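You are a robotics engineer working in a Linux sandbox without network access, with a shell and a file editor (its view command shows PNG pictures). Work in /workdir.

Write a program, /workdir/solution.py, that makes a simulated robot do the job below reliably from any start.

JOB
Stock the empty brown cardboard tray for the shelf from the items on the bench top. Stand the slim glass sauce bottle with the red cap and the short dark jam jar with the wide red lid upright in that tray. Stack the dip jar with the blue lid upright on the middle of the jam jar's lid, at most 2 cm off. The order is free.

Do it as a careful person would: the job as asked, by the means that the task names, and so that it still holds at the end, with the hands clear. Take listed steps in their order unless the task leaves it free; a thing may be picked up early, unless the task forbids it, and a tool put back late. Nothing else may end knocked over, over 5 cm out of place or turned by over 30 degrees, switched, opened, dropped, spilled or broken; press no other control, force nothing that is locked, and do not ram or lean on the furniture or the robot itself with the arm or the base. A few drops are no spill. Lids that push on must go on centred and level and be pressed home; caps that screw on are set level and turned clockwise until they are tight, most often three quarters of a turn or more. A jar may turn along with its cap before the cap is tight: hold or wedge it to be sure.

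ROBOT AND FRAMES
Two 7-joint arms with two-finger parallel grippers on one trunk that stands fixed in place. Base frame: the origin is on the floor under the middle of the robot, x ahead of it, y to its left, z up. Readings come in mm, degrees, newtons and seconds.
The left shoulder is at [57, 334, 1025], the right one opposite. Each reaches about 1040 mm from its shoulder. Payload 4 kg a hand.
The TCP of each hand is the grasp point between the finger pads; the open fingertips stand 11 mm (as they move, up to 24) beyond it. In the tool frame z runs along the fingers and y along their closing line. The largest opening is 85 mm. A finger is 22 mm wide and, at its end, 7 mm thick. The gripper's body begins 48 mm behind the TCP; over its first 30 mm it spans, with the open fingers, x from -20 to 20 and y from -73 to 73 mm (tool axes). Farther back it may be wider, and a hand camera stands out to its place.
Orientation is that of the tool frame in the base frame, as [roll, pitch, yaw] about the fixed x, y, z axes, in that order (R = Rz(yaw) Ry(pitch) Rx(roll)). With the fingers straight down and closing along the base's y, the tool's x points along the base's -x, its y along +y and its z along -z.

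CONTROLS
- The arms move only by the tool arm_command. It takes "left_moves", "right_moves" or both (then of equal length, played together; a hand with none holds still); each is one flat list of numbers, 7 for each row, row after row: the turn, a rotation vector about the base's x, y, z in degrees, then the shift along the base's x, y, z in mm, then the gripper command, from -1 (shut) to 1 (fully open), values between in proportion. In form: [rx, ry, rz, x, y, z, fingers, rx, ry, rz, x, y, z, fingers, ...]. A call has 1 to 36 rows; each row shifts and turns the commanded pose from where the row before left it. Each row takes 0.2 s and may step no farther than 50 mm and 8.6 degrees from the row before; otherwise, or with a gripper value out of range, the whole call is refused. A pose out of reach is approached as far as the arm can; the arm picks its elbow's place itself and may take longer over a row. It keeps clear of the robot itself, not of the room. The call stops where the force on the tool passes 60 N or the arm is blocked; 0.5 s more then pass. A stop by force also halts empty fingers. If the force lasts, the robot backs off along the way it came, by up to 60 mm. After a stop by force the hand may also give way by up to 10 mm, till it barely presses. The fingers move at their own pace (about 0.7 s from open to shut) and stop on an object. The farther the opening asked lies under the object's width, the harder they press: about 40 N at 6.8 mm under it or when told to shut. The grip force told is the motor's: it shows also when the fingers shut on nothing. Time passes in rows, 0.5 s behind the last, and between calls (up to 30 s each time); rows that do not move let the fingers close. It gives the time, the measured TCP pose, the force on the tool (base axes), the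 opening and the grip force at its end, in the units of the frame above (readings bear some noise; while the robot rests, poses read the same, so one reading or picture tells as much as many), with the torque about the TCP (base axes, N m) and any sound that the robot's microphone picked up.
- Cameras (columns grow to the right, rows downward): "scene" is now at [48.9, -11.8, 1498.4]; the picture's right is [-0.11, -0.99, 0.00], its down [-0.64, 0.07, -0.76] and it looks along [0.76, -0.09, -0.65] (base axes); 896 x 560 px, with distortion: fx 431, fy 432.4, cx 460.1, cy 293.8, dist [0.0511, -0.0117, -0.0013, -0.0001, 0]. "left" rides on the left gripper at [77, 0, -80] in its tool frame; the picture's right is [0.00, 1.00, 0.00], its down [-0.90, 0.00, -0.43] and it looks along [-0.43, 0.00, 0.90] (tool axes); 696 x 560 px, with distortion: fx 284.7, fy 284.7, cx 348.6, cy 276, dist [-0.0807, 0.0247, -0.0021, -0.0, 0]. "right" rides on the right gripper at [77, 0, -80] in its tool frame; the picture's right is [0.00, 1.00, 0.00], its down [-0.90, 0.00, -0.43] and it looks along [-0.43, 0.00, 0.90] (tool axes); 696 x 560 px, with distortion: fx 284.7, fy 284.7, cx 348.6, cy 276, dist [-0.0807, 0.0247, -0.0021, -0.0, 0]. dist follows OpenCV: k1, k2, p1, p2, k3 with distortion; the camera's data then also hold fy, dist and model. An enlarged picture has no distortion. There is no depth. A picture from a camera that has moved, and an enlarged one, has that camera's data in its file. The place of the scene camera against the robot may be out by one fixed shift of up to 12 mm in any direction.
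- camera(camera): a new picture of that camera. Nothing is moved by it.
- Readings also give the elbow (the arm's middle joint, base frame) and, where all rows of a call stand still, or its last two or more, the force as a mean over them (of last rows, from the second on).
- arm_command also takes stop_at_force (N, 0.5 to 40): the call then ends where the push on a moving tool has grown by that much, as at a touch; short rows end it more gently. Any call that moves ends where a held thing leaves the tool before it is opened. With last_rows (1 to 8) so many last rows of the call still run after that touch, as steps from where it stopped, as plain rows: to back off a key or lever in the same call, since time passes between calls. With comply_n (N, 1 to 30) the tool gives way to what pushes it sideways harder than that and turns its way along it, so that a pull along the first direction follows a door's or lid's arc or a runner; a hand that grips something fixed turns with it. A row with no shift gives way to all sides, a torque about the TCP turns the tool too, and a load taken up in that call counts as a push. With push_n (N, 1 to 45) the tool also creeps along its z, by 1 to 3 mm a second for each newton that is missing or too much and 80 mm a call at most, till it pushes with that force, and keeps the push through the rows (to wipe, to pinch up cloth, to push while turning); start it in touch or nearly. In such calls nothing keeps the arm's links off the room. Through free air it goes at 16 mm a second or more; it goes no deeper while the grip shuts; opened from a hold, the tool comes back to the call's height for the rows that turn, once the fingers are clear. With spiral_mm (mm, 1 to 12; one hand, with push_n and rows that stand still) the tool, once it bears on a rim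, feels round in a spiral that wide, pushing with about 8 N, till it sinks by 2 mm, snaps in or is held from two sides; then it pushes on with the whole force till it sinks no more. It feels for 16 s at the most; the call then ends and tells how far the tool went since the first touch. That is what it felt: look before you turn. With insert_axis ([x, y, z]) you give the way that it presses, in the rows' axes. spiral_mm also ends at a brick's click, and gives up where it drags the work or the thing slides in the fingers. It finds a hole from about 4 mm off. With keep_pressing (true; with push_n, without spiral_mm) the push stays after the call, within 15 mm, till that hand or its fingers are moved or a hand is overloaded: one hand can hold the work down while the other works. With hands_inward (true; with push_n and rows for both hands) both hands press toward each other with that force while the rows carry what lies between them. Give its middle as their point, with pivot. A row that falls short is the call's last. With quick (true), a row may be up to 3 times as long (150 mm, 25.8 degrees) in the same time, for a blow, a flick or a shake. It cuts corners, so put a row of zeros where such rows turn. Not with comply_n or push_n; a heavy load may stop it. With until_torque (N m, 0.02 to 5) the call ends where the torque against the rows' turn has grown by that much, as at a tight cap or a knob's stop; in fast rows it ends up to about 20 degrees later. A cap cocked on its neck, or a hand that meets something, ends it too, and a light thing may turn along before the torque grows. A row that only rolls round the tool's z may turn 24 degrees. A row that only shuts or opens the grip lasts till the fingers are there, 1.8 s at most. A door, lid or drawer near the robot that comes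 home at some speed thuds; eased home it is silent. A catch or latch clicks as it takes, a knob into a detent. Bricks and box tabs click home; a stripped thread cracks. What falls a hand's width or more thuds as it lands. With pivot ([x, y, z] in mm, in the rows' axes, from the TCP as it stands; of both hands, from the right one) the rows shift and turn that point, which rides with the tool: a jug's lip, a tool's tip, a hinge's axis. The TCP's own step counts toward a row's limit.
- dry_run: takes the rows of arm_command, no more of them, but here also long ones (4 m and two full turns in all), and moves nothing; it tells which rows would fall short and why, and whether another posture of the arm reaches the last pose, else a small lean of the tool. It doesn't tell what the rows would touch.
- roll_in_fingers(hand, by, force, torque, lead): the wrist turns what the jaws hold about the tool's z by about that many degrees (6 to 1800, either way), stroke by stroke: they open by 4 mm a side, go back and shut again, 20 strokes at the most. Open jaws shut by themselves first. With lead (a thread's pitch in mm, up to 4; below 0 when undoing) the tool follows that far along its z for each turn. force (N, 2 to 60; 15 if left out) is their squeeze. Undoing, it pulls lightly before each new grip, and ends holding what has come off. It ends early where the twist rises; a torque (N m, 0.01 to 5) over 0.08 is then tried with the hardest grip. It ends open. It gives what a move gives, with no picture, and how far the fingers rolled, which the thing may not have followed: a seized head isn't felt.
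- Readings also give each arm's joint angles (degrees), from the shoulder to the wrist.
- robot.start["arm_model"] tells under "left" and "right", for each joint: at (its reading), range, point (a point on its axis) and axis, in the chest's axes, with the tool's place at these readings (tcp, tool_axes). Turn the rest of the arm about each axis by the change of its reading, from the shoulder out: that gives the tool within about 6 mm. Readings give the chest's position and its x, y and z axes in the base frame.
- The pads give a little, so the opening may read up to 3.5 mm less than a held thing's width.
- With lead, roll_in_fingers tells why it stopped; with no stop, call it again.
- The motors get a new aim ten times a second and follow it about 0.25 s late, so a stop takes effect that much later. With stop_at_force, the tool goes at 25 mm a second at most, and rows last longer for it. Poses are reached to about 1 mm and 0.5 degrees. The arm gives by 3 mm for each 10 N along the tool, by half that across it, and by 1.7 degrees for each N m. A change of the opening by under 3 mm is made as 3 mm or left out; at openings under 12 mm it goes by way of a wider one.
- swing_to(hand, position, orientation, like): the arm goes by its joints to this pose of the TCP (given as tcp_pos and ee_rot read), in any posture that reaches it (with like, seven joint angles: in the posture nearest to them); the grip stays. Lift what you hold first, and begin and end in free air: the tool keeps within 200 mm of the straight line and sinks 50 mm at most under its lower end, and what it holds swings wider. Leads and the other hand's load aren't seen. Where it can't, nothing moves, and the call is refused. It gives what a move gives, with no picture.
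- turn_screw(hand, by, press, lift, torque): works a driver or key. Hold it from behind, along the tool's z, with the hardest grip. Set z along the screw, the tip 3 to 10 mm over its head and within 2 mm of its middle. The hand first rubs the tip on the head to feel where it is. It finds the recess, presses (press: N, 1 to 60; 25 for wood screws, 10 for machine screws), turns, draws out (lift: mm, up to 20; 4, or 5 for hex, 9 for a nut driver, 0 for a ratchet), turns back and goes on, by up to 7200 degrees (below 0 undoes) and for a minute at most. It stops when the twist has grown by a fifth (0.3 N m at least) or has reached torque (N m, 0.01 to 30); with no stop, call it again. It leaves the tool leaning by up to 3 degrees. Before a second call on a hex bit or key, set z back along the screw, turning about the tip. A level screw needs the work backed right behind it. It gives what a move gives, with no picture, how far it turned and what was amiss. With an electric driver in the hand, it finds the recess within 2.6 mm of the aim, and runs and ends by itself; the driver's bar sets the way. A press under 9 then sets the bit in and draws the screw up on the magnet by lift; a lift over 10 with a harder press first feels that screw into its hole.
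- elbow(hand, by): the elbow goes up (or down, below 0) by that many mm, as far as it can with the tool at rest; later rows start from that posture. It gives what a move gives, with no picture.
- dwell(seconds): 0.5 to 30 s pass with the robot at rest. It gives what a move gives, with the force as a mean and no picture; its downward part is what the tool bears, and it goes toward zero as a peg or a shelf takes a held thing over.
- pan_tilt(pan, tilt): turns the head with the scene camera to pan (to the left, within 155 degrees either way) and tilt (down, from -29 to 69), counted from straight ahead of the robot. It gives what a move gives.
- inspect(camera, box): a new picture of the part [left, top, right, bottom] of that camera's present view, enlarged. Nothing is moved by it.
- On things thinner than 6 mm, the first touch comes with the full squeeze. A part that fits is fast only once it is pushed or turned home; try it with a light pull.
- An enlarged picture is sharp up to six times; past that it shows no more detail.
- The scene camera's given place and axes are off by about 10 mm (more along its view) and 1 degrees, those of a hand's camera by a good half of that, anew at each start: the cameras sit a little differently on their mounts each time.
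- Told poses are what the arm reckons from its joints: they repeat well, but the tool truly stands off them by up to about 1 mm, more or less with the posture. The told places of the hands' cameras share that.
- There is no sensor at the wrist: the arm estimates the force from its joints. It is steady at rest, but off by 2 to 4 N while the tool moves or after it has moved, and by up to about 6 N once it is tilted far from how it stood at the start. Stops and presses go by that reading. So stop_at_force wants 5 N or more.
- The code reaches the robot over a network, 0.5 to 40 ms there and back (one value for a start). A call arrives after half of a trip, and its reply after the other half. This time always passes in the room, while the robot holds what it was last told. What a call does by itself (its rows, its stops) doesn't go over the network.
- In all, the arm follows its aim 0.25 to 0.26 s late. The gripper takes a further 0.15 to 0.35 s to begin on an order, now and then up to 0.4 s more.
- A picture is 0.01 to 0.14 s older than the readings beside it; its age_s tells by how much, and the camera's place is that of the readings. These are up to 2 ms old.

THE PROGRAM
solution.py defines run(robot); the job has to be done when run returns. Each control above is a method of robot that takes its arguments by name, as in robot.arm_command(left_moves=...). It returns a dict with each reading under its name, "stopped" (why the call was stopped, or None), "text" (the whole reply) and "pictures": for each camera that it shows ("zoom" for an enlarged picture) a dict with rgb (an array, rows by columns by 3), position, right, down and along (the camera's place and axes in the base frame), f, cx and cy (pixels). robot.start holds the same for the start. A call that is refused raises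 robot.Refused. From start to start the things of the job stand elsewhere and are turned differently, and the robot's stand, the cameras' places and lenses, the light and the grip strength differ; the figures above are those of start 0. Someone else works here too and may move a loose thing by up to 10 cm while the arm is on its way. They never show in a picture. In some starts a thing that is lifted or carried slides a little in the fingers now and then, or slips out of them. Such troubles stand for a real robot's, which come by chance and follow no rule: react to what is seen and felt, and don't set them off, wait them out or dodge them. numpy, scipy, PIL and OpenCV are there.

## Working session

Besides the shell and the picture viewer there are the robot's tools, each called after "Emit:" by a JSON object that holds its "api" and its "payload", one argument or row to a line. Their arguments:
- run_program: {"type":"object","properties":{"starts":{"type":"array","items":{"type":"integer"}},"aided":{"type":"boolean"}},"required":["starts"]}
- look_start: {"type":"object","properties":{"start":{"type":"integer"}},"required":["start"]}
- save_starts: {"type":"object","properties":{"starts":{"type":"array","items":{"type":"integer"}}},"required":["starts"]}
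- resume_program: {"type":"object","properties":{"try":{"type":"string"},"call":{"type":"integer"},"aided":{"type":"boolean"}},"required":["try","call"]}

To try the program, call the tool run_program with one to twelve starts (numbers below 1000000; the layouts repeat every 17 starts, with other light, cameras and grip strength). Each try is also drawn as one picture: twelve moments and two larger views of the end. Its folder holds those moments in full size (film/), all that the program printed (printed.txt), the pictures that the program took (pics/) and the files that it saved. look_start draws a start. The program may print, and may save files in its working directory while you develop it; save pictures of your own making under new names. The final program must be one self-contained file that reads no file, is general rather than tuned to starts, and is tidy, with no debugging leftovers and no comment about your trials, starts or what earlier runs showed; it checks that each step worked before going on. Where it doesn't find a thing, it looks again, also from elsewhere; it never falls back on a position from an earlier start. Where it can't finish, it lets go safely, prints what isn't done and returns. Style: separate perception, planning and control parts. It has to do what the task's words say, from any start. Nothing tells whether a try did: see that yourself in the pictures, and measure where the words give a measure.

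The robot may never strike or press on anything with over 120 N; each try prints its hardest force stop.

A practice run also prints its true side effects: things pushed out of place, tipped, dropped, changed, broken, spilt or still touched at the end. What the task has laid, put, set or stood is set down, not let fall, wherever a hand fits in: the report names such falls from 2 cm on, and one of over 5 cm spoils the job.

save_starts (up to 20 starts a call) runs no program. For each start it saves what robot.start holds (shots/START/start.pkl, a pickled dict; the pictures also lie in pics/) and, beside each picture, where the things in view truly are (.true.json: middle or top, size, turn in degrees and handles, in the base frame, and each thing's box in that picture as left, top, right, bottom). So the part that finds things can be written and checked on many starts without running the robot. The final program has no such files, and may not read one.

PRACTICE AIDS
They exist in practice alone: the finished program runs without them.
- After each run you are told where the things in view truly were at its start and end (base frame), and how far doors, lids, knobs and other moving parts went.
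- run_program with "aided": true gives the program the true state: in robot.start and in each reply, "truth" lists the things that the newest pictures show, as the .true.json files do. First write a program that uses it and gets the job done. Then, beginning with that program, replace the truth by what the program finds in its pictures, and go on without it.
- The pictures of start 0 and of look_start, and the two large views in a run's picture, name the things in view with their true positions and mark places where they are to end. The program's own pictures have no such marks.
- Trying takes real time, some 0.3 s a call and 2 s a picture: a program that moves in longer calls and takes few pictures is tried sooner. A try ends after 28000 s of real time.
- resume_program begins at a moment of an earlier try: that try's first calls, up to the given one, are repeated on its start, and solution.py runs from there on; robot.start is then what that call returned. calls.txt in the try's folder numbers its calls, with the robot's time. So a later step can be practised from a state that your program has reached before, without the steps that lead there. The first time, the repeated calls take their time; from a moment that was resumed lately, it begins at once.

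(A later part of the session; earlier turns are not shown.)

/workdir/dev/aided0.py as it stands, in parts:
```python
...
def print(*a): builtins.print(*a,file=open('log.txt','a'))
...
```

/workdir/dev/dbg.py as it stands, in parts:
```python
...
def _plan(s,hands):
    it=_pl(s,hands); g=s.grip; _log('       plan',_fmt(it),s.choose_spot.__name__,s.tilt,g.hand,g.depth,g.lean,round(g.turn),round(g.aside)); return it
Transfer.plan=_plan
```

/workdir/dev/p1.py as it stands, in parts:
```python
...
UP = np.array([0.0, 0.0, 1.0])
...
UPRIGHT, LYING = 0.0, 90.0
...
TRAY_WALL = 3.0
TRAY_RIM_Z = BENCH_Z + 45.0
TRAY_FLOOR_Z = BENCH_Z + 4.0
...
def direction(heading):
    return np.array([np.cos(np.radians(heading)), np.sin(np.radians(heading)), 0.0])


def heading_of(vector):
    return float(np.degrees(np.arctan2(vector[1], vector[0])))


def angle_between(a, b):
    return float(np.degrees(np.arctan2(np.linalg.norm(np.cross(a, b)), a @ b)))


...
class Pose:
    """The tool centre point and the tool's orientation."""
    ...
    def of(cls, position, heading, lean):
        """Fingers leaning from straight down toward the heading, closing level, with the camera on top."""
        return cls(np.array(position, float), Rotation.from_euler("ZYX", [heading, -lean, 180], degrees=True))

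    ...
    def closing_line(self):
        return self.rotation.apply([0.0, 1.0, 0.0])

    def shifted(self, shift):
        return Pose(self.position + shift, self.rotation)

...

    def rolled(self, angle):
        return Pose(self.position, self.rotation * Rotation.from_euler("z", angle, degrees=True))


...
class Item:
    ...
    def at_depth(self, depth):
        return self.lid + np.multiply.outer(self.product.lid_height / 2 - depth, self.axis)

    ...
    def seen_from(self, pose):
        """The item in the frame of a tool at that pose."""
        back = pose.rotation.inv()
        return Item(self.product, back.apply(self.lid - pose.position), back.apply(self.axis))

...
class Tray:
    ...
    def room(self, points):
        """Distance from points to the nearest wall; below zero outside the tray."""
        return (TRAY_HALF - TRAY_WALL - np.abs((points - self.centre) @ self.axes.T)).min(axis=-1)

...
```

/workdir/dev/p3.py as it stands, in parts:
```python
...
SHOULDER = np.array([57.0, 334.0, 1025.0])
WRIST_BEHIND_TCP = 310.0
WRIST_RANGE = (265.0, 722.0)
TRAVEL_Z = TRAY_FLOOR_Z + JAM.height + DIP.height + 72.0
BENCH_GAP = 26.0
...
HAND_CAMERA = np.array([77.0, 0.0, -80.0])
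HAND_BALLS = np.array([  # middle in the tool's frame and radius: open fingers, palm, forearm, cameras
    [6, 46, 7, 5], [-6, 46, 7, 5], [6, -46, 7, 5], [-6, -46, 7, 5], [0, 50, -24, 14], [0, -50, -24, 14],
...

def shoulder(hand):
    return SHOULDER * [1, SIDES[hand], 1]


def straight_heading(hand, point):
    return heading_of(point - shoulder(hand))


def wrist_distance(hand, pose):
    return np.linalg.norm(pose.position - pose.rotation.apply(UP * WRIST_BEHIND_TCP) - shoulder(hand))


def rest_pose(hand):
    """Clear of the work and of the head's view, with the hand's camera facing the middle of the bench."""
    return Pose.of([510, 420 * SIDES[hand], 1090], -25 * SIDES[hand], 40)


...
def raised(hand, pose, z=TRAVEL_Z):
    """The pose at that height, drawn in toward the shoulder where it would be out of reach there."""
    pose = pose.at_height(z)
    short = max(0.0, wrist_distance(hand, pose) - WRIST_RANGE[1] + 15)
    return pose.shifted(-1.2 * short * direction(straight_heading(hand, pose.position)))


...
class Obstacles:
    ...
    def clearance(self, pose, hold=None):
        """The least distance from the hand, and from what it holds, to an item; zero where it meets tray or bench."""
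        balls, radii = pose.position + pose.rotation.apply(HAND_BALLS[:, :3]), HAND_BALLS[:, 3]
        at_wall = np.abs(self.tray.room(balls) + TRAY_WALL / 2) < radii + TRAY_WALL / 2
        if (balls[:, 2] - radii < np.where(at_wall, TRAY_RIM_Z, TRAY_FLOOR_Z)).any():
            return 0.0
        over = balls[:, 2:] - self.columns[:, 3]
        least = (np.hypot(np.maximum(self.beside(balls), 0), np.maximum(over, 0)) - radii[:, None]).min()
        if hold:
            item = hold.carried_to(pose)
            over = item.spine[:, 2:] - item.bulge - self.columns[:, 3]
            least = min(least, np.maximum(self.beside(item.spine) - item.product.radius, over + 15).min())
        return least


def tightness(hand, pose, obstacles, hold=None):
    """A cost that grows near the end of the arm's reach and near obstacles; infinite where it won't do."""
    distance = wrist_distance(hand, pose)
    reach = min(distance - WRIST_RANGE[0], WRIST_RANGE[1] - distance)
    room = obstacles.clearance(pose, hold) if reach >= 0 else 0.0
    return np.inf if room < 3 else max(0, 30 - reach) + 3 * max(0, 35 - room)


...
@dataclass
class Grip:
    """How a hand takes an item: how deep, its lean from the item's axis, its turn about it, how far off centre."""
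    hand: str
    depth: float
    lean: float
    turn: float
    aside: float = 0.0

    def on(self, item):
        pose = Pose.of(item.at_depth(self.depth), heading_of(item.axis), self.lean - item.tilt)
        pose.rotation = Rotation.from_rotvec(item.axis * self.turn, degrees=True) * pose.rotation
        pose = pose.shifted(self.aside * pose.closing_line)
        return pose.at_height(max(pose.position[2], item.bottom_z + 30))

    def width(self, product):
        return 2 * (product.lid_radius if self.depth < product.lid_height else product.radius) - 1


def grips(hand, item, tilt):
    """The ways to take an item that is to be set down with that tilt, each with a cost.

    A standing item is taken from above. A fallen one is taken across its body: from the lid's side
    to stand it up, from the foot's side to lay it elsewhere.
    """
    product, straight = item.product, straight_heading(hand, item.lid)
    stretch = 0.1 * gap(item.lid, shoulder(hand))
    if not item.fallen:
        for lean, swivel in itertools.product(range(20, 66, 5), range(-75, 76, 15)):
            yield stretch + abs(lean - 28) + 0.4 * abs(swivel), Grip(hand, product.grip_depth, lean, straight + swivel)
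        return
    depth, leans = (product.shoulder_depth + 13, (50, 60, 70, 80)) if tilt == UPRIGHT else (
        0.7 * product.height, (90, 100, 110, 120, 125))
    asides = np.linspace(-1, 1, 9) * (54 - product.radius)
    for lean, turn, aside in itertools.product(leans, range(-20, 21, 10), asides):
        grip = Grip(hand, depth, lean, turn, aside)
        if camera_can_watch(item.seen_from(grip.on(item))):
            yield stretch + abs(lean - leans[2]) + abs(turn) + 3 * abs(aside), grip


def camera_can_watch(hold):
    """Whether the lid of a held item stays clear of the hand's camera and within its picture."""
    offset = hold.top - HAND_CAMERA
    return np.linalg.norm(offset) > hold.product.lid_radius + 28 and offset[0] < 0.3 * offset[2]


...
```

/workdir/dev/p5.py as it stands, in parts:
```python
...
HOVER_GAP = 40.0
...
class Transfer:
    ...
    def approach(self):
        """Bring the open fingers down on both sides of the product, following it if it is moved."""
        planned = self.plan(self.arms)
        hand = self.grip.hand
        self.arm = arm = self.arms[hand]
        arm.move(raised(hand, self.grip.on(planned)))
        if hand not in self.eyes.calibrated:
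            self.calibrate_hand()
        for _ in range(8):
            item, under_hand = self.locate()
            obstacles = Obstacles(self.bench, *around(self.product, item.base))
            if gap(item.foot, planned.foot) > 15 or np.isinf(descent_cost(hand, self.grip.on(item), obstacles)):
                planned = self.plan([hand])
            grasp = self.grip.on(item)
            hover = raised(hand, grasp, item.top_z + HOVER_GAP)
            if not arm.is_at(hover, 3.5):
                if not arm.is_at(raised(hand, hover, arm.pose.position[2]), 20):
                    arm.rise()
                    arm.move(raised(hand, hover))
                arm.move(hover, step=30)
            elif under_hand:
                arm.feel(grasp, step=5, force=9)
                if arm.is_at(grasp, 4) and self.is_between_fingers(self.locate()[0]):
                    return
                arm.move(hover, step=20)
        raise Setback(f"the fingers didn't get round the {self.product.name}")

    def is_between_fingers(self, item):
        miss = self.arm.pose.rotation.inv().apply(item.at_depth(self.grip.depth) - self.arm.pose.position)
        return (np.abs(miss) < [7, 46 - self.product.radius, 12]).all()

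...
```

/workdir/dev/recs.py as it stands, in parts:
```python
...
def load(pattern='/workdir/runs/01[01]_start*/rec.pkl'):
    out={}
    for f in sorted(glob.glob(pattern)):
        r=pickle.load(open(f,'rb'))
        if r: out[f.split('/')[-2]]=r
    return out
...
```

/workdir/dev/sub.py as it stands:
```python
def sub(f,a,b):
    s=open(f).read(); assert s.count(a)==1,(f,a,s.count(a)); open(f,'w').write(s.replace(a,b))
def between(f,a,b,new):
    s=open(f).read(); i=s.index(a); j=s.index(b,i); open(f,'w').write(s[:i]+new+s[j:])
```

```bash
cd /workdir/runs && sed -n '/FAULT/,$p' 013_start122/log.txt | grep -v "  cal " | cut -c1-270 | sed 's/stopped in row/row/; s/D\[659, -284, 810\]//; s/dip\[[^]]*\][a-z0-9]*//' | head -75
```

```text
FAULT jam jar 169
  74.2 run.deliver                  l [610, 173, 924] w79.2 g0 F1.5   B[677, 4, 861]  J[670, 139, 798]/91 T[617, 86, 764]
SETBACK the left arm stopped short: the held thing left the tool
  75.9 give_up.set_fingers          l [610, 173, 923] w0.0 g18 F1.1   B[677, 4, 861]  J[670, 139, 798]/91 T[617, 86, 764]
SETBACK the jam jar slipped out of the fingers
  77.7 withdraw.set_fingers         l [610, 173, 923] w85.2 g0 F1.1   B[677, 4, 861]  J[670, 139, 798]/91 T[617, 86, 764]
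  79.5 rest.rise                    l [611, 172, 1040] w85.2 g0 F2.5   B[677, 4, 861]  J[670, 139, 798]/91 T[617, 86, 764]
  81.8 withdraw.rest                l [509, 420, 1090] w85.2 g0 F1.1   B[677, 4, 861]  J[670, 139, 798]/91 T[617, 86, 764]
       see sau[675.4, 4.8, 951.5]r8l8s9 jam[673.6, 91.3, 800.2]/89@-85l7r8s8  ([615.0, 84.0], 99) 1.5s
       plan jam[673.6, 91.3, 800.2]/89@-85 turning_spot 90.0 left 70.69999999999999 110 0 0
  87.3 run.approach                 l [669, 156, 1039] w85.2 g0 F-1.0   B[677, 4, 861]  J[670, 139, 798]/91 T[617, 86, 764]
       see sau[676.1, 4.4, 951.5]r8l9s9 jam[676.8, 93.4, 801.7]/89@-82r8s8l8  ([616.0, 87.0], 99) 1.9s
  92.0 run.approach                 l [668, 157, 878] w85.2 g0 F0.3   B[677, 4, 861]  J[670, 139, 798]/91 T[617, 86, 764]
       see sau[676.1, 4.4, 951.5]r8s9 jam[677.2, 93.8, 799.5]/90@-82l7s8r8  ([616.0, 86.0], 99) 1.7s
  97.6 approach.feel                l [668, 158, 799] w85.2 g0 F1.1   B[677, 4, 861]  J[670, 139, 798]/91 T[617, 86, 764]
       see sau[676.1, 4.4, 951.5]r8s9 jam[677.2, 93.4, 799.5]/90@-82r7l8s8  ([616.0, 86.0], 99) 2.3s
 104.9 take.set_fingers             l [668, 158, 800] w71.6 g31 F3.0   B[674, 3, 861]  J[669, 138, 798]/91 T[614, 85, 764]
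 106.2 run.deliver                  l [668, 158, 855] w71.6 g31 F-4.5   B[674, 3, 915]/1  J[669, 138, 854]/91 T[614, 86, 819]
       hold jam jar slid [0.1, -0.4, -1.7] turn -0.5 foot [663.6, 187.4, 854.4]
       see sau[750.7, -1.1, 947.5]s9  ([616.0, 86.0], 99) 0.4s
 108.9 run.deliver                  l [616, 145, 858] w71.6 g30 F-3.8   B[513, 30, 921]/1  J[604, 129, 857]/90 T[527, 130, 823]
       hold jam jar slid [0.2, 0.3, 1.5] turn 0.4 foot [634.1, 169.0, 858.0]
       see sau[750.7, -1.1, 947.5]  ([616.0, 86.0], 99) 0.4s
 112.1 set_down.feel                l [616, 143, 809] w71.6 g31 F-1.5   B[512, 27, 867]/1  J[603, 128, 808]/91 T[527, 129, 772]
 114.4 set_down.feel                l [616, 144, 800] w71.6 g31 F2.4 STOP row 9 (left hand): the force on the tool changed by as much as was asked; the commanded p  B[512, 28, 861]  J[603, 128, 799]/90 T[527, 129, 772]
       hold jam jar slid [0.0, 0.0, 1.2] turn 0.3 foot [633.1, 167.8, 800.5]
 115.7 set_down.set_fingers         l [616, 144, 800] w84.8 g0 F1.9   B[512, 28, 861]  J[603, 128, 798]/91 T[527, 129, 764]
 117.6 set_down.back_off            l [621, 151, 886] w84.8 g0 F0.3   B[512, 28, 861]  J[603, 128, 798]/91 T[527, 129, 764]
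       see sau[750.7, -1.1, 947.5] jam[577.6, 90.7, 801.0]/90@-126  ([616.0, 86.0], 99) 0.2s
 119.9 rest.rise                    l [620, 151, 1040] w84.8 g0 F0.7   B[512, 28, 861]  J[603, 128, 798]/91 T[527, 129, 764]
 123.2 withdraw.rest                l [509, 420, 1090] w84.8 g0 F0.4   B[512, 28, 861]  J[603, 128, 798]/91 T[527, 129, 764]
       see sau[510.8, 24.8, 951.5]s9 jam[577.6, 90.7, 801.0]/90@-126s6l8r8  ([524.0, 128.0], 55) 1.6s
       plan jam[577.6, 90.7, 801.0]/90@-126 goal_spot 0.0 right 31.0 80 -20 -18
 132.0 run.approach                 r [565, 67, 1040] w85.2 g0 F-2.4   B[512, 28, 861]  J[603, 128, 798]/91 T[527, 129, 764]
       see sau[512.5, 28.0, 951.5]s9r9 jam[577.6, 90.7, 801.0]/90@-126s6l8  ([526.0, 128.0], 54) 1.5s
 135.6 run.approach                 r [606, 101, 876] w85.2 g0 F-1.0   B[512, 28, 861]  J[603, 128, 798]/91 T[527, 129, 764]
       see sau[512.5, 28.0, 951.5]s9 jam[576.5, 90.1, 799.5]/90@-128l8r8  ([524.0, 127.0], 54) 1.5s
 141.0 approach.feel                r [605, 101, 816] w85.2 g0 F-2.9 STOP row 16 (right hand): the force on the tool changed by as much as was asked; the commanded  B[513, 28, 861]  J[605, 129, 799]/90 T[528, 128, 764]
 142.3 run.approach                 r [607, 97, 876] w85.2 g0 F-4.2   B[513, 28, 861]  J[605, 129, 799]/90 T[528, 128, 764]
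       see sau[512.5, 28.0, 951.5]s9 jam[578.1, 91.9, 799.4]/90@-126s6l8r8  ([526.0, 127.0], 54) 1.4s
 144.8 run.approach                 r [607, 102, 875] w85.2 g0 F-1.5   B[513, 28, 861]  J[605, 129, 799]/90 T[528, 128, 764]
       see sau[512.5, 28.0, 951.5]s9 jam[578.0, 92.2, 799.5]/90@-124s6l8r8  ([526.0, 127.0], 54) 1.5s
 150.2 approach.feel                r [605, 106, 812] w85.2 g0 F-2.9 STOP row 16 (right hand): the force on the tool changed by as much as was asked; the commanded  B[515, 28, 861]  J[607, 130, 799]/90 T[533, 128, 764]
 151.7 run.approach                 r [607, 103, 876] w85.2 g0 F-2.0   B[515, 28, 861]  J[608, 129, 799]/90 T[533, 128, 764]
       see sau[512.5, 28.0, 951.5]s9 jam[582.8, 91.2, 799.5]/90@-122l7r8  ([530.0, 126.0], 53) 1.6s
 154.4 run.approach                 r [605, 99, 876] w85.2 g0 F-2.9   B[515, 28, 861]  J[608, 129, 799]/90 T[533, 128, 764]
       see sau[512.5, 28.0, 951.5]l4s9 jam[582.9, 91.2, 799.5]/90@-122l8r8  ([530.0, 126.0], 53) 1.4s
 160.1 approach.feel                r [610, 105, 802] w85.2 g0 F-3.0 STOP row 17 (right hand): the force on the tool changed by as much as was asked; the commanded  B[517, 27, 861]  J[614, 125, 799]/91 T[537, 127, 764]
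 161.6 run.approach                 r [605, 97, 875] w85.2 g0 F-3.8   B[517, 27, 861]  J[614, 125, 799]/91 T[537, 127, 764]
       see sau[512.5, 28.0, 951.5]l4s9 jam[587.0, 87.6, 799.4]/90@-124l8r8  ([534.0, 125.0], 51) 1.4s
 164.2 run.approach                 r [613, 96, 875] w85.2 g0 F-0.6   B[517, 27, 861]  J[614, 125, 799]/91 T[537, 127, 764]
       see sau[512.5, 28.0, 951.5]l4s9 jam[587.1, 87.0, 799.4]/90@-124l8r8  ([534.0, 125.0], 51) 1.6s
 169.9 approach.feel                r [616, 98, 794] w85.2 g0 F-0.4   B[521, 26, 861]  J[622, 121, 799]/90 T[548, 124, 764]
       see sau[512.5, 28.0, 951.5]l4 jam[597.1, 85.2, 799.5]/90@-121r8  ([545.0, 122.0], 48) 1.2s
 173.0 run.approach                 r [613, 96, 876] w85.2 g0 F-2.9   B[521, 26, 861]  J[622, 121, 799]/90 T[548, 124, 764]
SETBACK the fingers didn't get round the jam jar
 175.2 rest.rise                    r [565, 58, 1040] w85.2 g0 F-2.4   B[521, 26, 861]  J[622, 121, 799]/90 T[548, 124, 764]
 181.5 withdraw.rest                r [509, -421, 1091] w85.2 g0 F0.6   B[521, 26, 861]  J[622, 121, 799]/90 T[548, 124, 764]
       see sau[512.5, 28.0, 951.5]l4s9 jam[597.1, 85.2, 799.5]/90@-121l8r8  ([545.0, 123.0], 48) 1.7s
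       plan jam[597.1, 85.2, 799.5]/90@-121 goal_spot 0.0 right 31.0 70 -20 -18
 189.0 run.approach                 r [573, -92, 1056] w85.2 g0 F-2.0  ['right hand out of reach, approached as far as the arm can: row 16 (row 16: joint 6 at its end (1 is at the sho'] B[521, 26, 861]  J[622, 121, 799]/90 T[548, 124, 764]
SETBACK the right arm stopped short: out of reach
 193.8 withdraw.rest                r [510, -419, 1090] w85.2 g0 F0.7   B[521, 26, 861]  J[622, 121, 799]/90 T[548, 124, 764]
       see sau[512.5, 28.0, 951.5]l4s9 jam[597.1, 85.2, 799.5]/90@-121l8r9  ([545.0, 123.0], 48) 1.6s
       plan jam[597.1, 85.2, 799.5]/90@-121 goal_spot 0.0 right 31.0 70 -20 -18
 201.2 run.approach                 r [573, -88, 1055] w85.2 g0 F-4.0  ['right hand out of reach, approached as far as the arm can: row 16 (row 16: joint 6 at its end (1 is at the sho'] B[521, 26, 861]  J[622, 121, 799]/90 T[548, 124, 764]
SETBACK the right arm stopped short: out of reach
 206.0 withdraw.rest                r [510, -420, 1090] w85.2 g0 F-1.3   B[521, 26, 861]  J[622, 121, 799]/90 T[548, 124, 764]
       see sau[512.5, 28.0, 951.5]l4s9 jam[597.1, 85.2, 799.5]/90@-121l8r8  ([545.0, 123.0], 48) 1.7s
       plan jam[597.1, 85.2, 799.5]/90@-121 goal_spot 0.0 right 31.0 70 -20 -18
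 213.5 run.approach                 r [572, -90, 1056] w85.2 g0 F-2.4  ['right hand out of reach, approached as far as the arm can: row 16 (row 16: joint 6 at its end (1 is at the sho'] B[521, 26, 861]  J[622, 121, 799]/90 T[548, 124, 764]
SETBACK the right arm stopped short: out of reach
 218.3 withdraw.rest                r [511, -422, 1090] w85.2 g0 F-1.2   B[521, 26, 861]  J[622, 121, 799]/90 T[548, 124, 764]
       see sau[512.5, 28.0, 951.5]l4s9 jam[597.1, 85.2, 799.5]/90@-121l8r8  ([545.0, 123.0], 48) 1.7s
       plan jam[597.1, 85.2, 799.5]/90@-121 goal_spot 0.0 right 31.0 70 -20 -18
```

View /workdir/runs/013_start122/film.png

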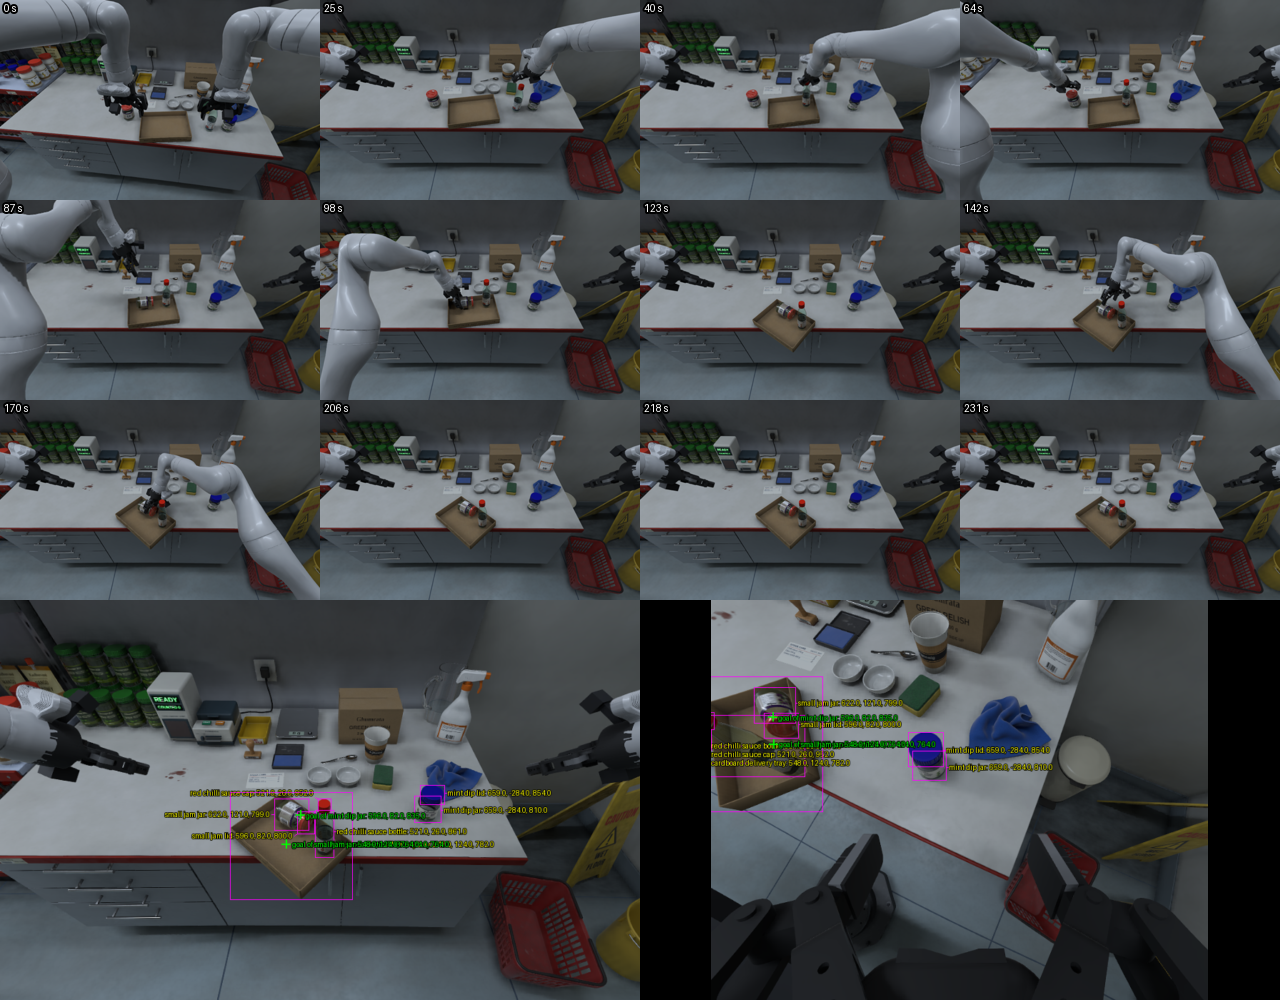

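```bash
cd /workdir && python3 - <<'E'
import pickle,numpy as np
s=pickle.load(open('shots/0/start.pkl','rb'))
m=s['arm_model']['left']
print(m.keys() if isinstance(m,dict) else type(m))
J=m['joints'] if 'joints' in m else m
for j in J: print(j)
print({k:v for k,v in m.items() if k!='joints'})
E
grep -h "plan jam.*/" runs/013_*/log.txt | sort | uniq | cut -c1-110; grep -h -o "out of reach.\{0,200\}" runs/01[0-3]_*/log.txt | cut -c1-120| sort | uniq -c
```

```text
dict_keys(['at', 'range', 'point', 'axis', 'slides', 'tcp', 'tool_axes'])
at
range
point
axis
slides
tcp
tool_axes
{'at': [-38.06, 20.03, -78.08, 84.46, 19.58, 91.18, 141.16], 'range': [[-175.0, 175.0], [-126.0, 126.0], [-175.0, 175.0], [2.0, 145.0], [-175.0, 175.0], [-117.0, 117.0], [-175.0, 175.0]], 'point': [[60.0, 330.0, -128.4], [56.7, 334.2, 0.0], [109.5, 383.7, 197.7], [162.4, 423.4, 397.5], [320.9, 288.0, 403.8], [403.2, 221.4, 406.0], [403.1, 221.3, 238.5]], 'axis': [[0.0, 0.0, -1.0], [-0.6165, 0.7874, 0.0], [0.2697, 0.2111, 0.9395], [0.5965, 0.7293, -0.3351], [0.7785, -0.6273, 0.0204], [0.6275, 0.7786, 0.0], [-0.0002, 0.0002, -1.0]], 'slides': [False, False, False, False, False, False, False], 'tcp': [403.1, 221.4, 96.5], 'tool_axes': [[-1.0, 0.0004, 0.0002], [0.0004, 1.0, 0.0002], [-0.0002, 0.0002, -1.0]]}
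       plan jam[577.6, 90.7, 801.0]/90@-126 goal_spot 0.0 right 31.0 80 -20 -18
       plan jam[583.8, 305.8, 795.3]/90@-103 goal_spot 0.0 left 31.0 70 0 0
       plan jam[597.1, 85.2, 799.5]/90@-121 goal_spot 0.0 right 31.0 70 -20 -18
       plan jam[617.8, 391.2, 795.5]/90@119 goal_spot 0.0 left 31.0 70 0 0
       plan jam[647.9, -68.8, 799.5]/90@-82 goal_spot 0.0 right 31.0 80 20 -5
       plan jam[673.6, 91.3, 800.2]/89@-85 turning_spot 90.0 left 70.69999999999999 110 0 0
       plan jam[679.6, 29.3, 800.4]/90@-96 goal_spot 0.0 left 31.0 80 10 0
       plan jam[691.2, -82.4, 800.4]/90@-99 goal_spot 0.0 left 31.0 80 20 0
       plan jam[790.9, 301.4, 795.5]/90@78 goal_spot 0.0 left 31.0 70 -20 0
       plan jam[916.2, 320.9, 800.9]/87@-37 turning_spot 90.0 left 70.69999999999999 110 10 0
     10 out of reach
      4 out of reach, approached as far as the arm can: row 16 (row 16: joint 6 at its end (1 is at the sho'] B[521, 26, 861] D[
      2 out of reach, approached as far as the arm can: row 4 (row 4: joint 4 at its end (1 is at the shoul'] B[839, -276, 857] 
      2 out of reach, approached as far as the arm can: row 5 (row 5: joint 4 at its end (1 is at the should'] B[644, -180, 857]
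      2 out of reach, approached as far as the arm can: row 6 (row 6: joint 4 at its end (1 is at the should'] B[622, -189, 857]
```

```bash
cd /workdir/dev && python3 - <<'E'
from sub import *
sub('p1.py','''    def rolled(self, angle):''','''    def slid_to_height(self, z):
        """The pose at that height, reached square to the closing line, so that the fingers brush nothing."""
        way = UP - self.closing_line * self.closing_line[2]
        return self.shifted(way * (z - self.position[2]) / way[2])

    def rolled(self, angle):''')
between('p3.py','WRIST_BEHIND_TCP =','TRAVEL_Z =','''UPPER_ARM, FOREARM, WRIST_TO_TCP = 421.0, 314.0, 310.0
WRIST_RANGE = (265.0, 722.0)
MOST_WRIST_BEND = 112.0
''')
between('p3.py','HAND_BALLS =','def shoulder','''HAND_BALLS = np.array([  # middle in the tool's frame and radius: fingertips open and on a jar, palm, wrist, cameras
    [x, side * y, z, radius] for side in (1, -1) for x, y, z, radius in (
        (6, 46, 7, 5), (-6, 46, 7, 5), (6, 39, 10, 5), (-6, 39, 10, 5), (0, 50, -24, 14), (0, 52, -48, 22),
        (0, 42, -78, 28), (55, 25, -165, 30))
] + [[0, 0, -80, 32], [0, 0, -120, 45], [0, 0, -170, 50], [0, 0, -230, 50], [0, 0, -310, 55], [77, 0, -85, 25]], float)


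''')
between('p3.py','def wrist_distance','def rest_pose','''def to_wrist(hand, pose):
    return pose.position - WRIST_TO_TCP * pose.rotation.apply(UP) - shoulder(hand)


def reach_left(hand, pose):
    """About how much farther out the tool could go, with the elbow up, before elbow or wrist is at its end."""
    line = to_wrist(hand, pose)
    distance = np.linalg.norm(line)
    droop = np.arccos(np.clip((distance ** 2 + FOREARM ** 2 - UPPER_ARM ** 2) / (2 * distance * FOREARM), -1, 1))
    pitch = np.arcsin(line[2] / distance) - droop
    bend = angle_between(direction(heading_of(line)) * np.cos(pitch) + UP * np.sin(pitch), pose.rotation.apply(UP))
    return min(WRIST_RANGE[1] - distance, 3 * (MOST_WRIST_BEND - bend))


''')
sub('p3.py','''    short = max(0.0, wrist_distance(hand, pose) - WRIST_RANGE[1] + 15)
    return pose.shifted(-1.2 * short * direction(straight_heading(hand, pose.position)))
''','''    for _ in range(4):
        short = 15 - reach_left(hand, pose)
        if short > 0:
            pose = pose.shifted(-short * direction(straight_heading(hand, pose.position)))
    return pose
''')
sub('p3.py','''    distance = wrist_distance(hand, pose)
    reach = min(distance - WRIST_RANGE[0], WRIST_RANGE[1] - distance)
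''','''    reach = min(np.linalg.norm(to_wrist(hand, pose)) - WRIST_RANGE[0], reach_left(hand, pose))
''')
sub('p3.py','''        at_wall = np.abs(self.tray.room(balls) + TRAY_WALL / 2) < radii + TRAY_WALL / 2
        if (balls[:, 2] - radii < np.where(at_wall, TRAY_RIM_Z, TRAY_FLOOR_Z)).any():
''','''        off_wall = (self.tray.room(balls) + TRAY_WALL / 2) * np.sign(self.tray.room(pose.position))
        if (balls[:, 2] - radii < np.where(off_wall < radii + TRAY_WALL + 1, TRAY_RIM_Z, TRAY_FLOOR_Z)).any():
''')
sub('p3.py','''        """The least distance from the hand, and from what it holds, to an item; zero where it meets tray or bench."""''','''        """The least distance from the hand, and from what it holds, to an item.

        It is zero where the hand meets the bench or the tray, or would get a wall between its fingers.
        """''')
between('p3.py','class Grip:','    def width','''class Grip:
    """How a hand takes an item: how deep, its lean from the item's axis, its turn about it, how far off the axis."""
    hand: str
    depth: float
    lean: float
    turn: float
    aside: float = 0.0
    above: float = 0.0

    def on(self, item):
        pose = Pose.of(item.at_depth(self.depth), heading_of(item.axis), self.lean - item.tilt)
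        pose.rotation = Rotation.from_rotvec(item.axis * self.turn, degrees=True) * pose.rotation
        return pose.slid_to_height(pose.position[2] + self.above).shifted(self.aside * pose.closing_line)

''')
between('p3.py','    depth, leans = (','def camera_can_watch','''    if tilt == UPRIGHT:
        depth, best_lean, leans = product.shoulder_depth + 13, 68, range(50, 81, 10)
    else:
        depth, best_lean, leans = 0.7 * product.height, 110, range(92, 125, 8)
    slack = 39 - product.radius
    for lean, turn, aside, above in itertools.product(leans, range(-35, 36, 7), (0, -slack, slack), (0, 5)):
        grip = Grip(hand, depth, lean, turn, aside, above)
        if camera_can_watch(item.seen_from(grip.on(item))):
            yield stretch + abs(lean - best_lean) + abs(turn) + 3 * (abs(aside) + above), grip


''')
sub('p5.py',"hover = raised(hand, grasp, item.top_z + HOVER_GAP)","hover = raised(hand, grasp.slid_to_height(item.top_z + HOVER_GAP), item.top_z + HOVER_GAP)")
sub('p5.py',"[7, 46 - self.product.radius, 12]","[11, 46 - self.product.radius, 12]")
sub('dbg.py',"round(g.aside))","round(g.aside),g.above)")
E
./build.sh clean; awk 'length>120{print FILENAME": "FNR}' p?.py; cd ../runs; grep -B7 -A6 "doesn't show" 013_start121/log.txt | cut -c1-210|head -24; echo; sed -n '/FAULT/,$p' 013_start125/log.txt | grep -v "  cal " | cut -c1-250 | sed 's/stopped in row/row/; s/[DB]\[[^]]*\]//g; s/\(dip\|sau\)\[[^]]*\][a-z0-9]*//g' | head -48
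```

```text
1392 clean.py
       see sau[750.3, 67.4, 951.5]s9 jam[704.2, 326.0, 855.0]s9l9 dip[587.4, -270.2, 854.0]r9s9 ([658.0, 114.0], 0) 0.5s
  70.2 run.approach                 l [705, 326, 901] w85.0 g0 F-0.3   B[752, 68, 861] D[590, -270, 810] J[705, 325, 809] T[659, 111, 764]
       see sau[750.3, 67.4, 951.5]s9 jam[703.9, 326.1, 855.0]s9l9 dip[587.5, -270.4, 854.0]r9s9 ([658.0, 114.0], 0) 0.5s
  74.3 approach.feel                l [704, 326, 830] w85.0 g0 F0.4   B[752, 68, 861] D[590, -270, 810] J[705, 325, 809] T[659, 111, 764]
       see sau[750.3, 67.4, 951.5]s9 jam[703.4, 326.1, 855.0]l8 dip[587.5, -270.3, 854.0]r9s9 ([658.0, 114.0], 0) 0.5s
  76.8 take.set_fingers             l [704, 326, 831] w68.2 g24 F0.5   B[752, 68, 861] D[590, -270, 810] J[705, 325, 809] T[659, 111, 764]
  77.8 run.deliver                  l [704, 326, 857] w61.6 g3 F-0.2   B[752, 68, 861] D[590, -270, 810] J[722, 322, 815]/22 T[659, 111, 764]
SETBACK the jam jar doesn't show in the fingers
  79.3 give_up.set_fingers          l [705, 326, 858] w57.3 g23 F2.0   B[752, 68, 861] D[590, -270, 810] J[722, 323, 814]/19 T[659, 111, 764]
       hold jam jar slid [14.1, -0.2, -54.2] turn 36.3 foot [774.6, 324.9, 752.0]
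       see sau[750.3, 67.4, 951.5]s9 dip[587.5, -270.2, 854.0]r9s9 ([658.0, 114.0], 0) 0.4s
SETBACK no clear way for the jam jar
  82.0 give_up.feel                 l [705, 326, 882] w56.2 g22 F-3.4   B[752, 68, 861] D[590, -270, 810] J[723, 324, 837]/18 T[659, 111, 764]
  83.3 withdraw.set_fingers         l [705, 326, 881] w85.0 g0 F-0.7   B[752, 68, 861] D[590, -270, 810] J[695, 324, 809] T[659, 111, 764]

FAULT jam jar 73
  79.1 run.deliver                  l [628, 90, 923] w79.2 g0 F-0.2     J[769, 198, 795]/90 T[604, -36, 764]
SETBACK the left arm stopped short: the held thing left the tool
  80.7 give_up.set_fingers          l [628, 90, 923] w0.0 g30 F-0.1     J[884, 348, 795]/90 T[604, -36, 764]
SETBACK the jam jar slipped out of the fingers
  82.4 withdraw.set_fingers         l [628, 90, 923] w85.3 g0 F-0.2     J[884, 348, 795]/90 T[604, -36, 764]
  84.2 rest.rise                    l [628, 91, 1040] w85.3 g0 F-1.6     J[884, 348, 795]/90 T[604, -36, 764]
  86.6 withdraw.rest                l [510, 420, 1090] w85.3 g0 F-2.6     J[884, 348, 795]/90 T[604, -36, 764]
       see  jam[916.2, 320.9, 800.9]/87@-37l8  ([604.0, -38.0], 1) 2.0s
       plan jam[916.2, 320.9, 800.9]/87@-37 turning_spot 90.0 left 70.69999999999999 110 10 0
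  91.5 run.approach                 l [821, 358, 1040] w85.3 g0 F-1.6     J[884, 348, 795]/90 T[604, -36, 764]
       see  jam[921.6, 319.8, 795.5]/90@-38s7l8  ([605.0, -38.0], 1) 1.9s
  95.6 run.approach                 l [863, 360, 872] w85.3 g0 F-0.2     J[884, 348, 795]/90 T[604, -36, 764]
       see  jam[920.7, 320.8, 798.7]/88@-38s8l8  ([605.0, -38.0], 1) 1.7s
  98.6 run.approach                 l [870, 361, 875] w85.3 g0 F-0.7     J[884, 348, 795]/90 T[604, -36, 764]
       see  jam[921.0, 320.8, 796.5]/89@-38s7l8  ([605.0, -38.0], 1) 1.6s
 101.4 run.approach                 l [866, 360, 872] w85.3 g0 F0.3     J[884, 348, 795]/90 T[604, -36, 764]
       see  jam[920.5, 320.3, 798.2]/88@-39s7l8  ([605.0, -38.0], 1) 1.7s
 104.2 run.approach                 l [870, 361, 874] w85.3 g0 F-1.0     J[884, 348, 795]/90 T[604, -36, 764]
       see  jam[921.4, 321.3, 795.5]/90@-38s8l8  ([605.0, -38.0], 1) 1.7s
 107.0 run.approach                 l [864, 361, 871] w85.3 g0 F0.0     J[884, 348, 795]/90 T[604, -36, 764]
       see  jam[920.8, 320.9, 795.5]/90@-38l8  ([605.0, -38.0], 1) 2.0s
 112.4 approach.feel                l [870, 360, 795] w85.3 g0 F1.0     J[884, 348, 795]/90 T[604, -36, 764]
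       see  jam[920.9, 321.0, 795.5]/90@-39r6l7s7  ([605.0, -38.0], 1) 1.9s
 116.4 take.set_fingers             l [870, 360, 796] w69.1 g38 F0.5     J[885, 349, 795]/90 T[604, -36, 764]
 117.5 run.deliver                  l [870, 360, 823] w69.1 g39 F-1.2     J[885, 349, 822]/90 T[604, -36, 764]
       hold jam jar slid [-0.2, -0.2, 1.9] turn 0.4 foot [845.7, 379.1, 823.4]
       see   ([605.0, -38.0], 1) 0.4s
 121.2 run.deliver                  l [598, 369, 821] w69.1 g39 F-1.7     J[594, 350, 820]/91 T[604, -36, 764]
       hold jam jar slid [-0.0, -0.1, 0.3] turn 0.4 foot [604.9, 398.5, 821.3]
       see   ([605.0, -38.0], 1) 0.5s
 123.2 set_down.feel                l [599, 368, 805] w69.1 g38 F-1.1     J[595, 349, 804]/91 T[604, -36, 764]
 125.4 set_down.feel                l [599, 368, 796] w69.1 g38 F0.8 STOP row 8 (left hand): the force on the tool changed by as much as was asked; the commanded p    J[594, 350, 795]/90 T[604, -36, 764]
       hold jam jar slid [0.0, 0.0, -0.4] turn 0.1 foot [605.8, 398.2, 794.6]
 126.9 set_down.set_fingers         l [599, 368, 796] w85.3 g0 F0.1     J[599, 349, 795]/90 T[604, -36, 764]
 128.8 set_down.back_off            l [601, 376, 881] w85.3 g0 F-1.0     J[596, 349, 795]/90 T[604, -36, 764]
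       see  jam[583.8, 305.8, 795.3]/90@-103  ([605.0, -38.0], 1) 0.1s
 130.9 rest.rise                    l [600, 376, 1040] w85.3 g0 F-0.7     J[596, 349, 795]/90 T[604, -36, 764]
 133.9 withdraw.rest                l [510, 421, 1090] w85.3 g0 F-0.7     J[596, 349, 795]/90 T[604, -36, 764]
       see  jam[583.8, 305.8, 795.3]/90@-103l8s9  ([604.0, -39.0], 1) 2.0s
       plan jam[583.8, 305.8, 795.3]/90@-103 goal_spot 0.0 left 31.0 70 0 0
 140.0 run.approach                 l [590, 329, 1040] w85.3 g0 F0.9     J[596, 349, 795]/90 T[604, -36, 764]
       see  jam[585.2, 304.6, 795.5]/90@-103l9s9  ([605.0, -39.0], 1) 2.1s
 143.9 run.approach                 l [590, 330, 871] w85.3 g0 F-0.8     J[596, 349, 795]/90 T[604, -36, 764]
       see  jam[586.7, 306.0, 795.5]/90@-102l8s9  ([605.0, -39.0], 1) 1.9s
 149.8 approach.feel                l [592, 330, 795] w85.3 g0 F1.1     J[596, 349, 795]/90 T[604, -36, 764]
       see  jam[587.8, 306.2, 796.3]/90@-102l8s8  ([605.0, -39.0], 1) 1.9s
 153.7 take.set_fingers             l [592, 330, 796] w69.5 g38 F1.0     J[597, 349, 795]/90 T[604, -36, 764]
```

```bash
cd /workdir/dev && wc -l p?.py && cat p1.py && cat build.sh && cat sub.py
```

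```text
  200 p1.py
  480 p2.py
  309 p3.py
  102 p4.py
  301 p5.py
 1392 total
"""Stock the cardboard tray: stand the sauce bottle and the jam jar in it, stack the dip jar on the jam jar.

Lengths are in mm and angles in degrees, in the robot's base frame unless stated otherwise.
"""
import itertools
from dataclasses import dataclass, replace
from functools import cache, cached_property, partial

import cv2
import numpy as np
from scipy.optimize import least_squares, minimize
from scipy.spatial.transform import Rotation

UP = np.array([0.0, 0.0, 1.0])
RING = np.array([[np.cos(angle), np.sin(angle)] for angle in np.radians(np.arange(0, 360, 10))])
UPRIGHT, LYING = 0.0, 90.0
BENCH_Z = 760.0
TRAY_HALF = np.array([145.0, 100.0])
TRAY_WALL = 3.0
TRAY_RIM_Z = BENCH_Z + 45.0
TRAY_FLOOR_Z = BENCH_Z + 4.0


@dataclass(frozen=True)
class Product:
    """A jar or bottle: a round body under a coloured lid. Depths count down from its top."""
    name: str
    colour: str
    radius: float
    height: float
    lid_radius: float
    lid_height: float
    shoulder_depth: float
    grip_depth: float


BOTTLE = Product("sauce bottle", "red", 23.5, 197.0, 14.5, 19.0, 72.0, 10.0)
JAM = Product("jam jar", "red", 35.5, 101.0, 32.5, 12.0, 18.0, 31.0)
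DIP = Product("dip jar", "blue", 32.0, 103.0, 31.0, 18.0, 18.0, 31.0)
PRODUCTS = (BOTTLE, JAM, DIP)


def direction(heading):
    return np.array([np.cos(np.radians(heading)), np.sin(np.radians(heading)), 0.0])


def heading_of(vector):
    return float(np.degrees(np.arctan2(vector[1], vector[0])))


def angle_between(a, b):
    return float(np.degrees(np.arctan2(np.linalg.norm(np.cross(a, b)), a @ b)))


def gap(a, b):
    """Level distance between two points."""
    return float(np.hypot(a[0] - b[0], a[1] - b[1]))


class Setback(Exception):
    """A step did not work; the robot has to look again before it goes on."""


@dataclass
class Pose:
    """The tool centre point and the tool's orientation."""
    position: np.ndarray
    rotation: Rotation

    @classmethod
    def of(cls, position, heading, lean):
        """Fingers leaning from straight down toward the heading, closing level, with the camera on top."""
        return cls(np.array(position, float), Rotation.from_euler("ZYX", [heading, -lean, 180], degrees=True))

    @property
    def closing_line(self):
        return self.rotation.apply([0.0, 1.0, 0.0])

    def shifted(self, shift):
        return Pose(self.position + shift, self.rotation)

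    def at_height(self, z):
        return self.shifted(UP * (z - self.position[2]))

    def slid_to_height(self, z):
        """The pose at that height, reached square to the closing line, so that the fingers brush nothing."""
        way = UP - self.closing_line * self.closing_line[2]
        return self.shifted(way * (z - self.position[2]) / way[2])

    def rolled(self, angle):
        return Pose(self.position, self.rotation * Rotation.from_euler("z", angle, degrees=True))


@dataclass
class Item:
    """Where a product is: the middle of its lid and its axis, from the foot to the lid."""
    product: Product
    lid: np.ndarray
    axis: np.ndarray
    doubt: float = 0.0

    @classmethod
    def resting(cls, product, place, support_z, heading=0.0, tilt=UPRIGHT):
        """The product with its lid over that place, tilted toward the heading, on a level surface."""
        axis = direction(heading) * np.sin(np.radians(tilt)) + UP * np.cos(np.radians(tilt))
        item = cls(product, np.array([place[0], place[1], 0.0]), axis)
        item.lid[2] = support_z - item.bottom_z
        return item

    def at_depth(self, depth):
        return self.lid + np.multiply.outer(self.product.lid_height / 2 - depth, self.axis)

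    @property
    def top(self):
        return self.at_depth(0.0)

    @property
    def foot(self):
        return self.at_depth(self.product.height)

    @property
    def base(self):
        """The point under the item's middle, level with its underside."""
        return np.append(self.at_depth(self.product.height / 2)[:2], self.bottom_z)

    @property
    def spine(self):
        return self.at_depth(np.linspace(0.0, self.product.height, 5))

    @property
    def tilt(self):
        return angle_between(self.axis, UP)

    @property
    def fallen(self):
        return self.tilt > 20

    @property
    def bulge(self):
        """How far the body stands out above and below its axis."""
        return self.product.radius * np.hypot(*self.axis[:2])

    @property
    def bottom_z(self):
        return min(self.foot[2], self.at_depth(self.product.shoulder_depth)[2]) - self.bulge

    @property
    def top_z(self):
        return max(self.foot[2], self.top[2]) + self.bulge

    def rim(self, depth, radius):
        """Points on a circle round the axis."""
        across = np.cross(self.axis, [1.0, 0.0, 0.0] if abs(self.axis[0]) < 0.7 else [0.0, 1.0, 0.0])
        across /= np.linalg.norm(across)
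        return self.at_depth(depth) + radius * RING @ np.array([across, np.cross(self.axis, across)])

    def seen_from(self, pose):
        """The item in the frame of a tool at that pose."""
        back = pose.rotation.inv()
        return Item(self.product, back.apply(self.lid - pose.position), back.apply(self.axis))

    def centred(self):
        """An item given in the tool's frame, as the fingers square it up when they shut."""
        axis = self.axis * [1, 0, 1]
        return Item(self.product, self.lid * [1, 0, 1], axis / np.linalg.norm(axis))

    def carried_to(self, pose):
        """An item given in the tool's frame, with the tool at that pose."""
        return Item(self.product, pose.position + pose.rotation.apply(self.lid), pose.rotation.apply(self.axis))


@dataclass
class Tray:
    """The tray's middle on its floor and the heading of its long side."""
    centre: np.ndarray
    heading: float

    @property
    def axes(self):
        return np.array([direction(self.heading), direction(self.heading + 90)])

    def room(self, points):
        """Distance from points to the nearest wall; below zero outside the tray."""
        return (TRAY_HALF - TRAY_WALL - np.abs((points - self.centre) @ self.axes.T)).min(axis=-1)

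    def support_z(self, point):
        return TRAY_FLOOR_Z if self.room(point) > 0 else BENCH_Z


class Bench:
    """What is known of the bench: the tray, the items that are not in a hand, and its front edge."""

    def __init__(self):
        self.tray = None
        self.items = {}
        self.edge_x = None

    def others(self, *products):
        return [item for product, item in self.items.items() if product not in products]

#!/bin/bash
cd /workdir/dev; cat p1.py p2.py p3.py p4.py p5.py > clean.py
if [ "$1" = clean ]; then cp clean.py ../solution.py; else cat clean.py dbg.py $1 > ../solution.py; fi
python3 -c "import runpy; runpy.run_path('/workdir/solution.py')" && wc -l clean.py
def sub(f,a,b):
    s=open(f).read(); assert s.count(a)==1,(f,a,s.count(a)); open(f,'w').write(s.replace(a,b))
def between(f,a,b,new):
    s=open(f).read(); i=s.index(a); j=s.index(b,i); open(f,'w').write(s[:i]+new+s[j:])
```

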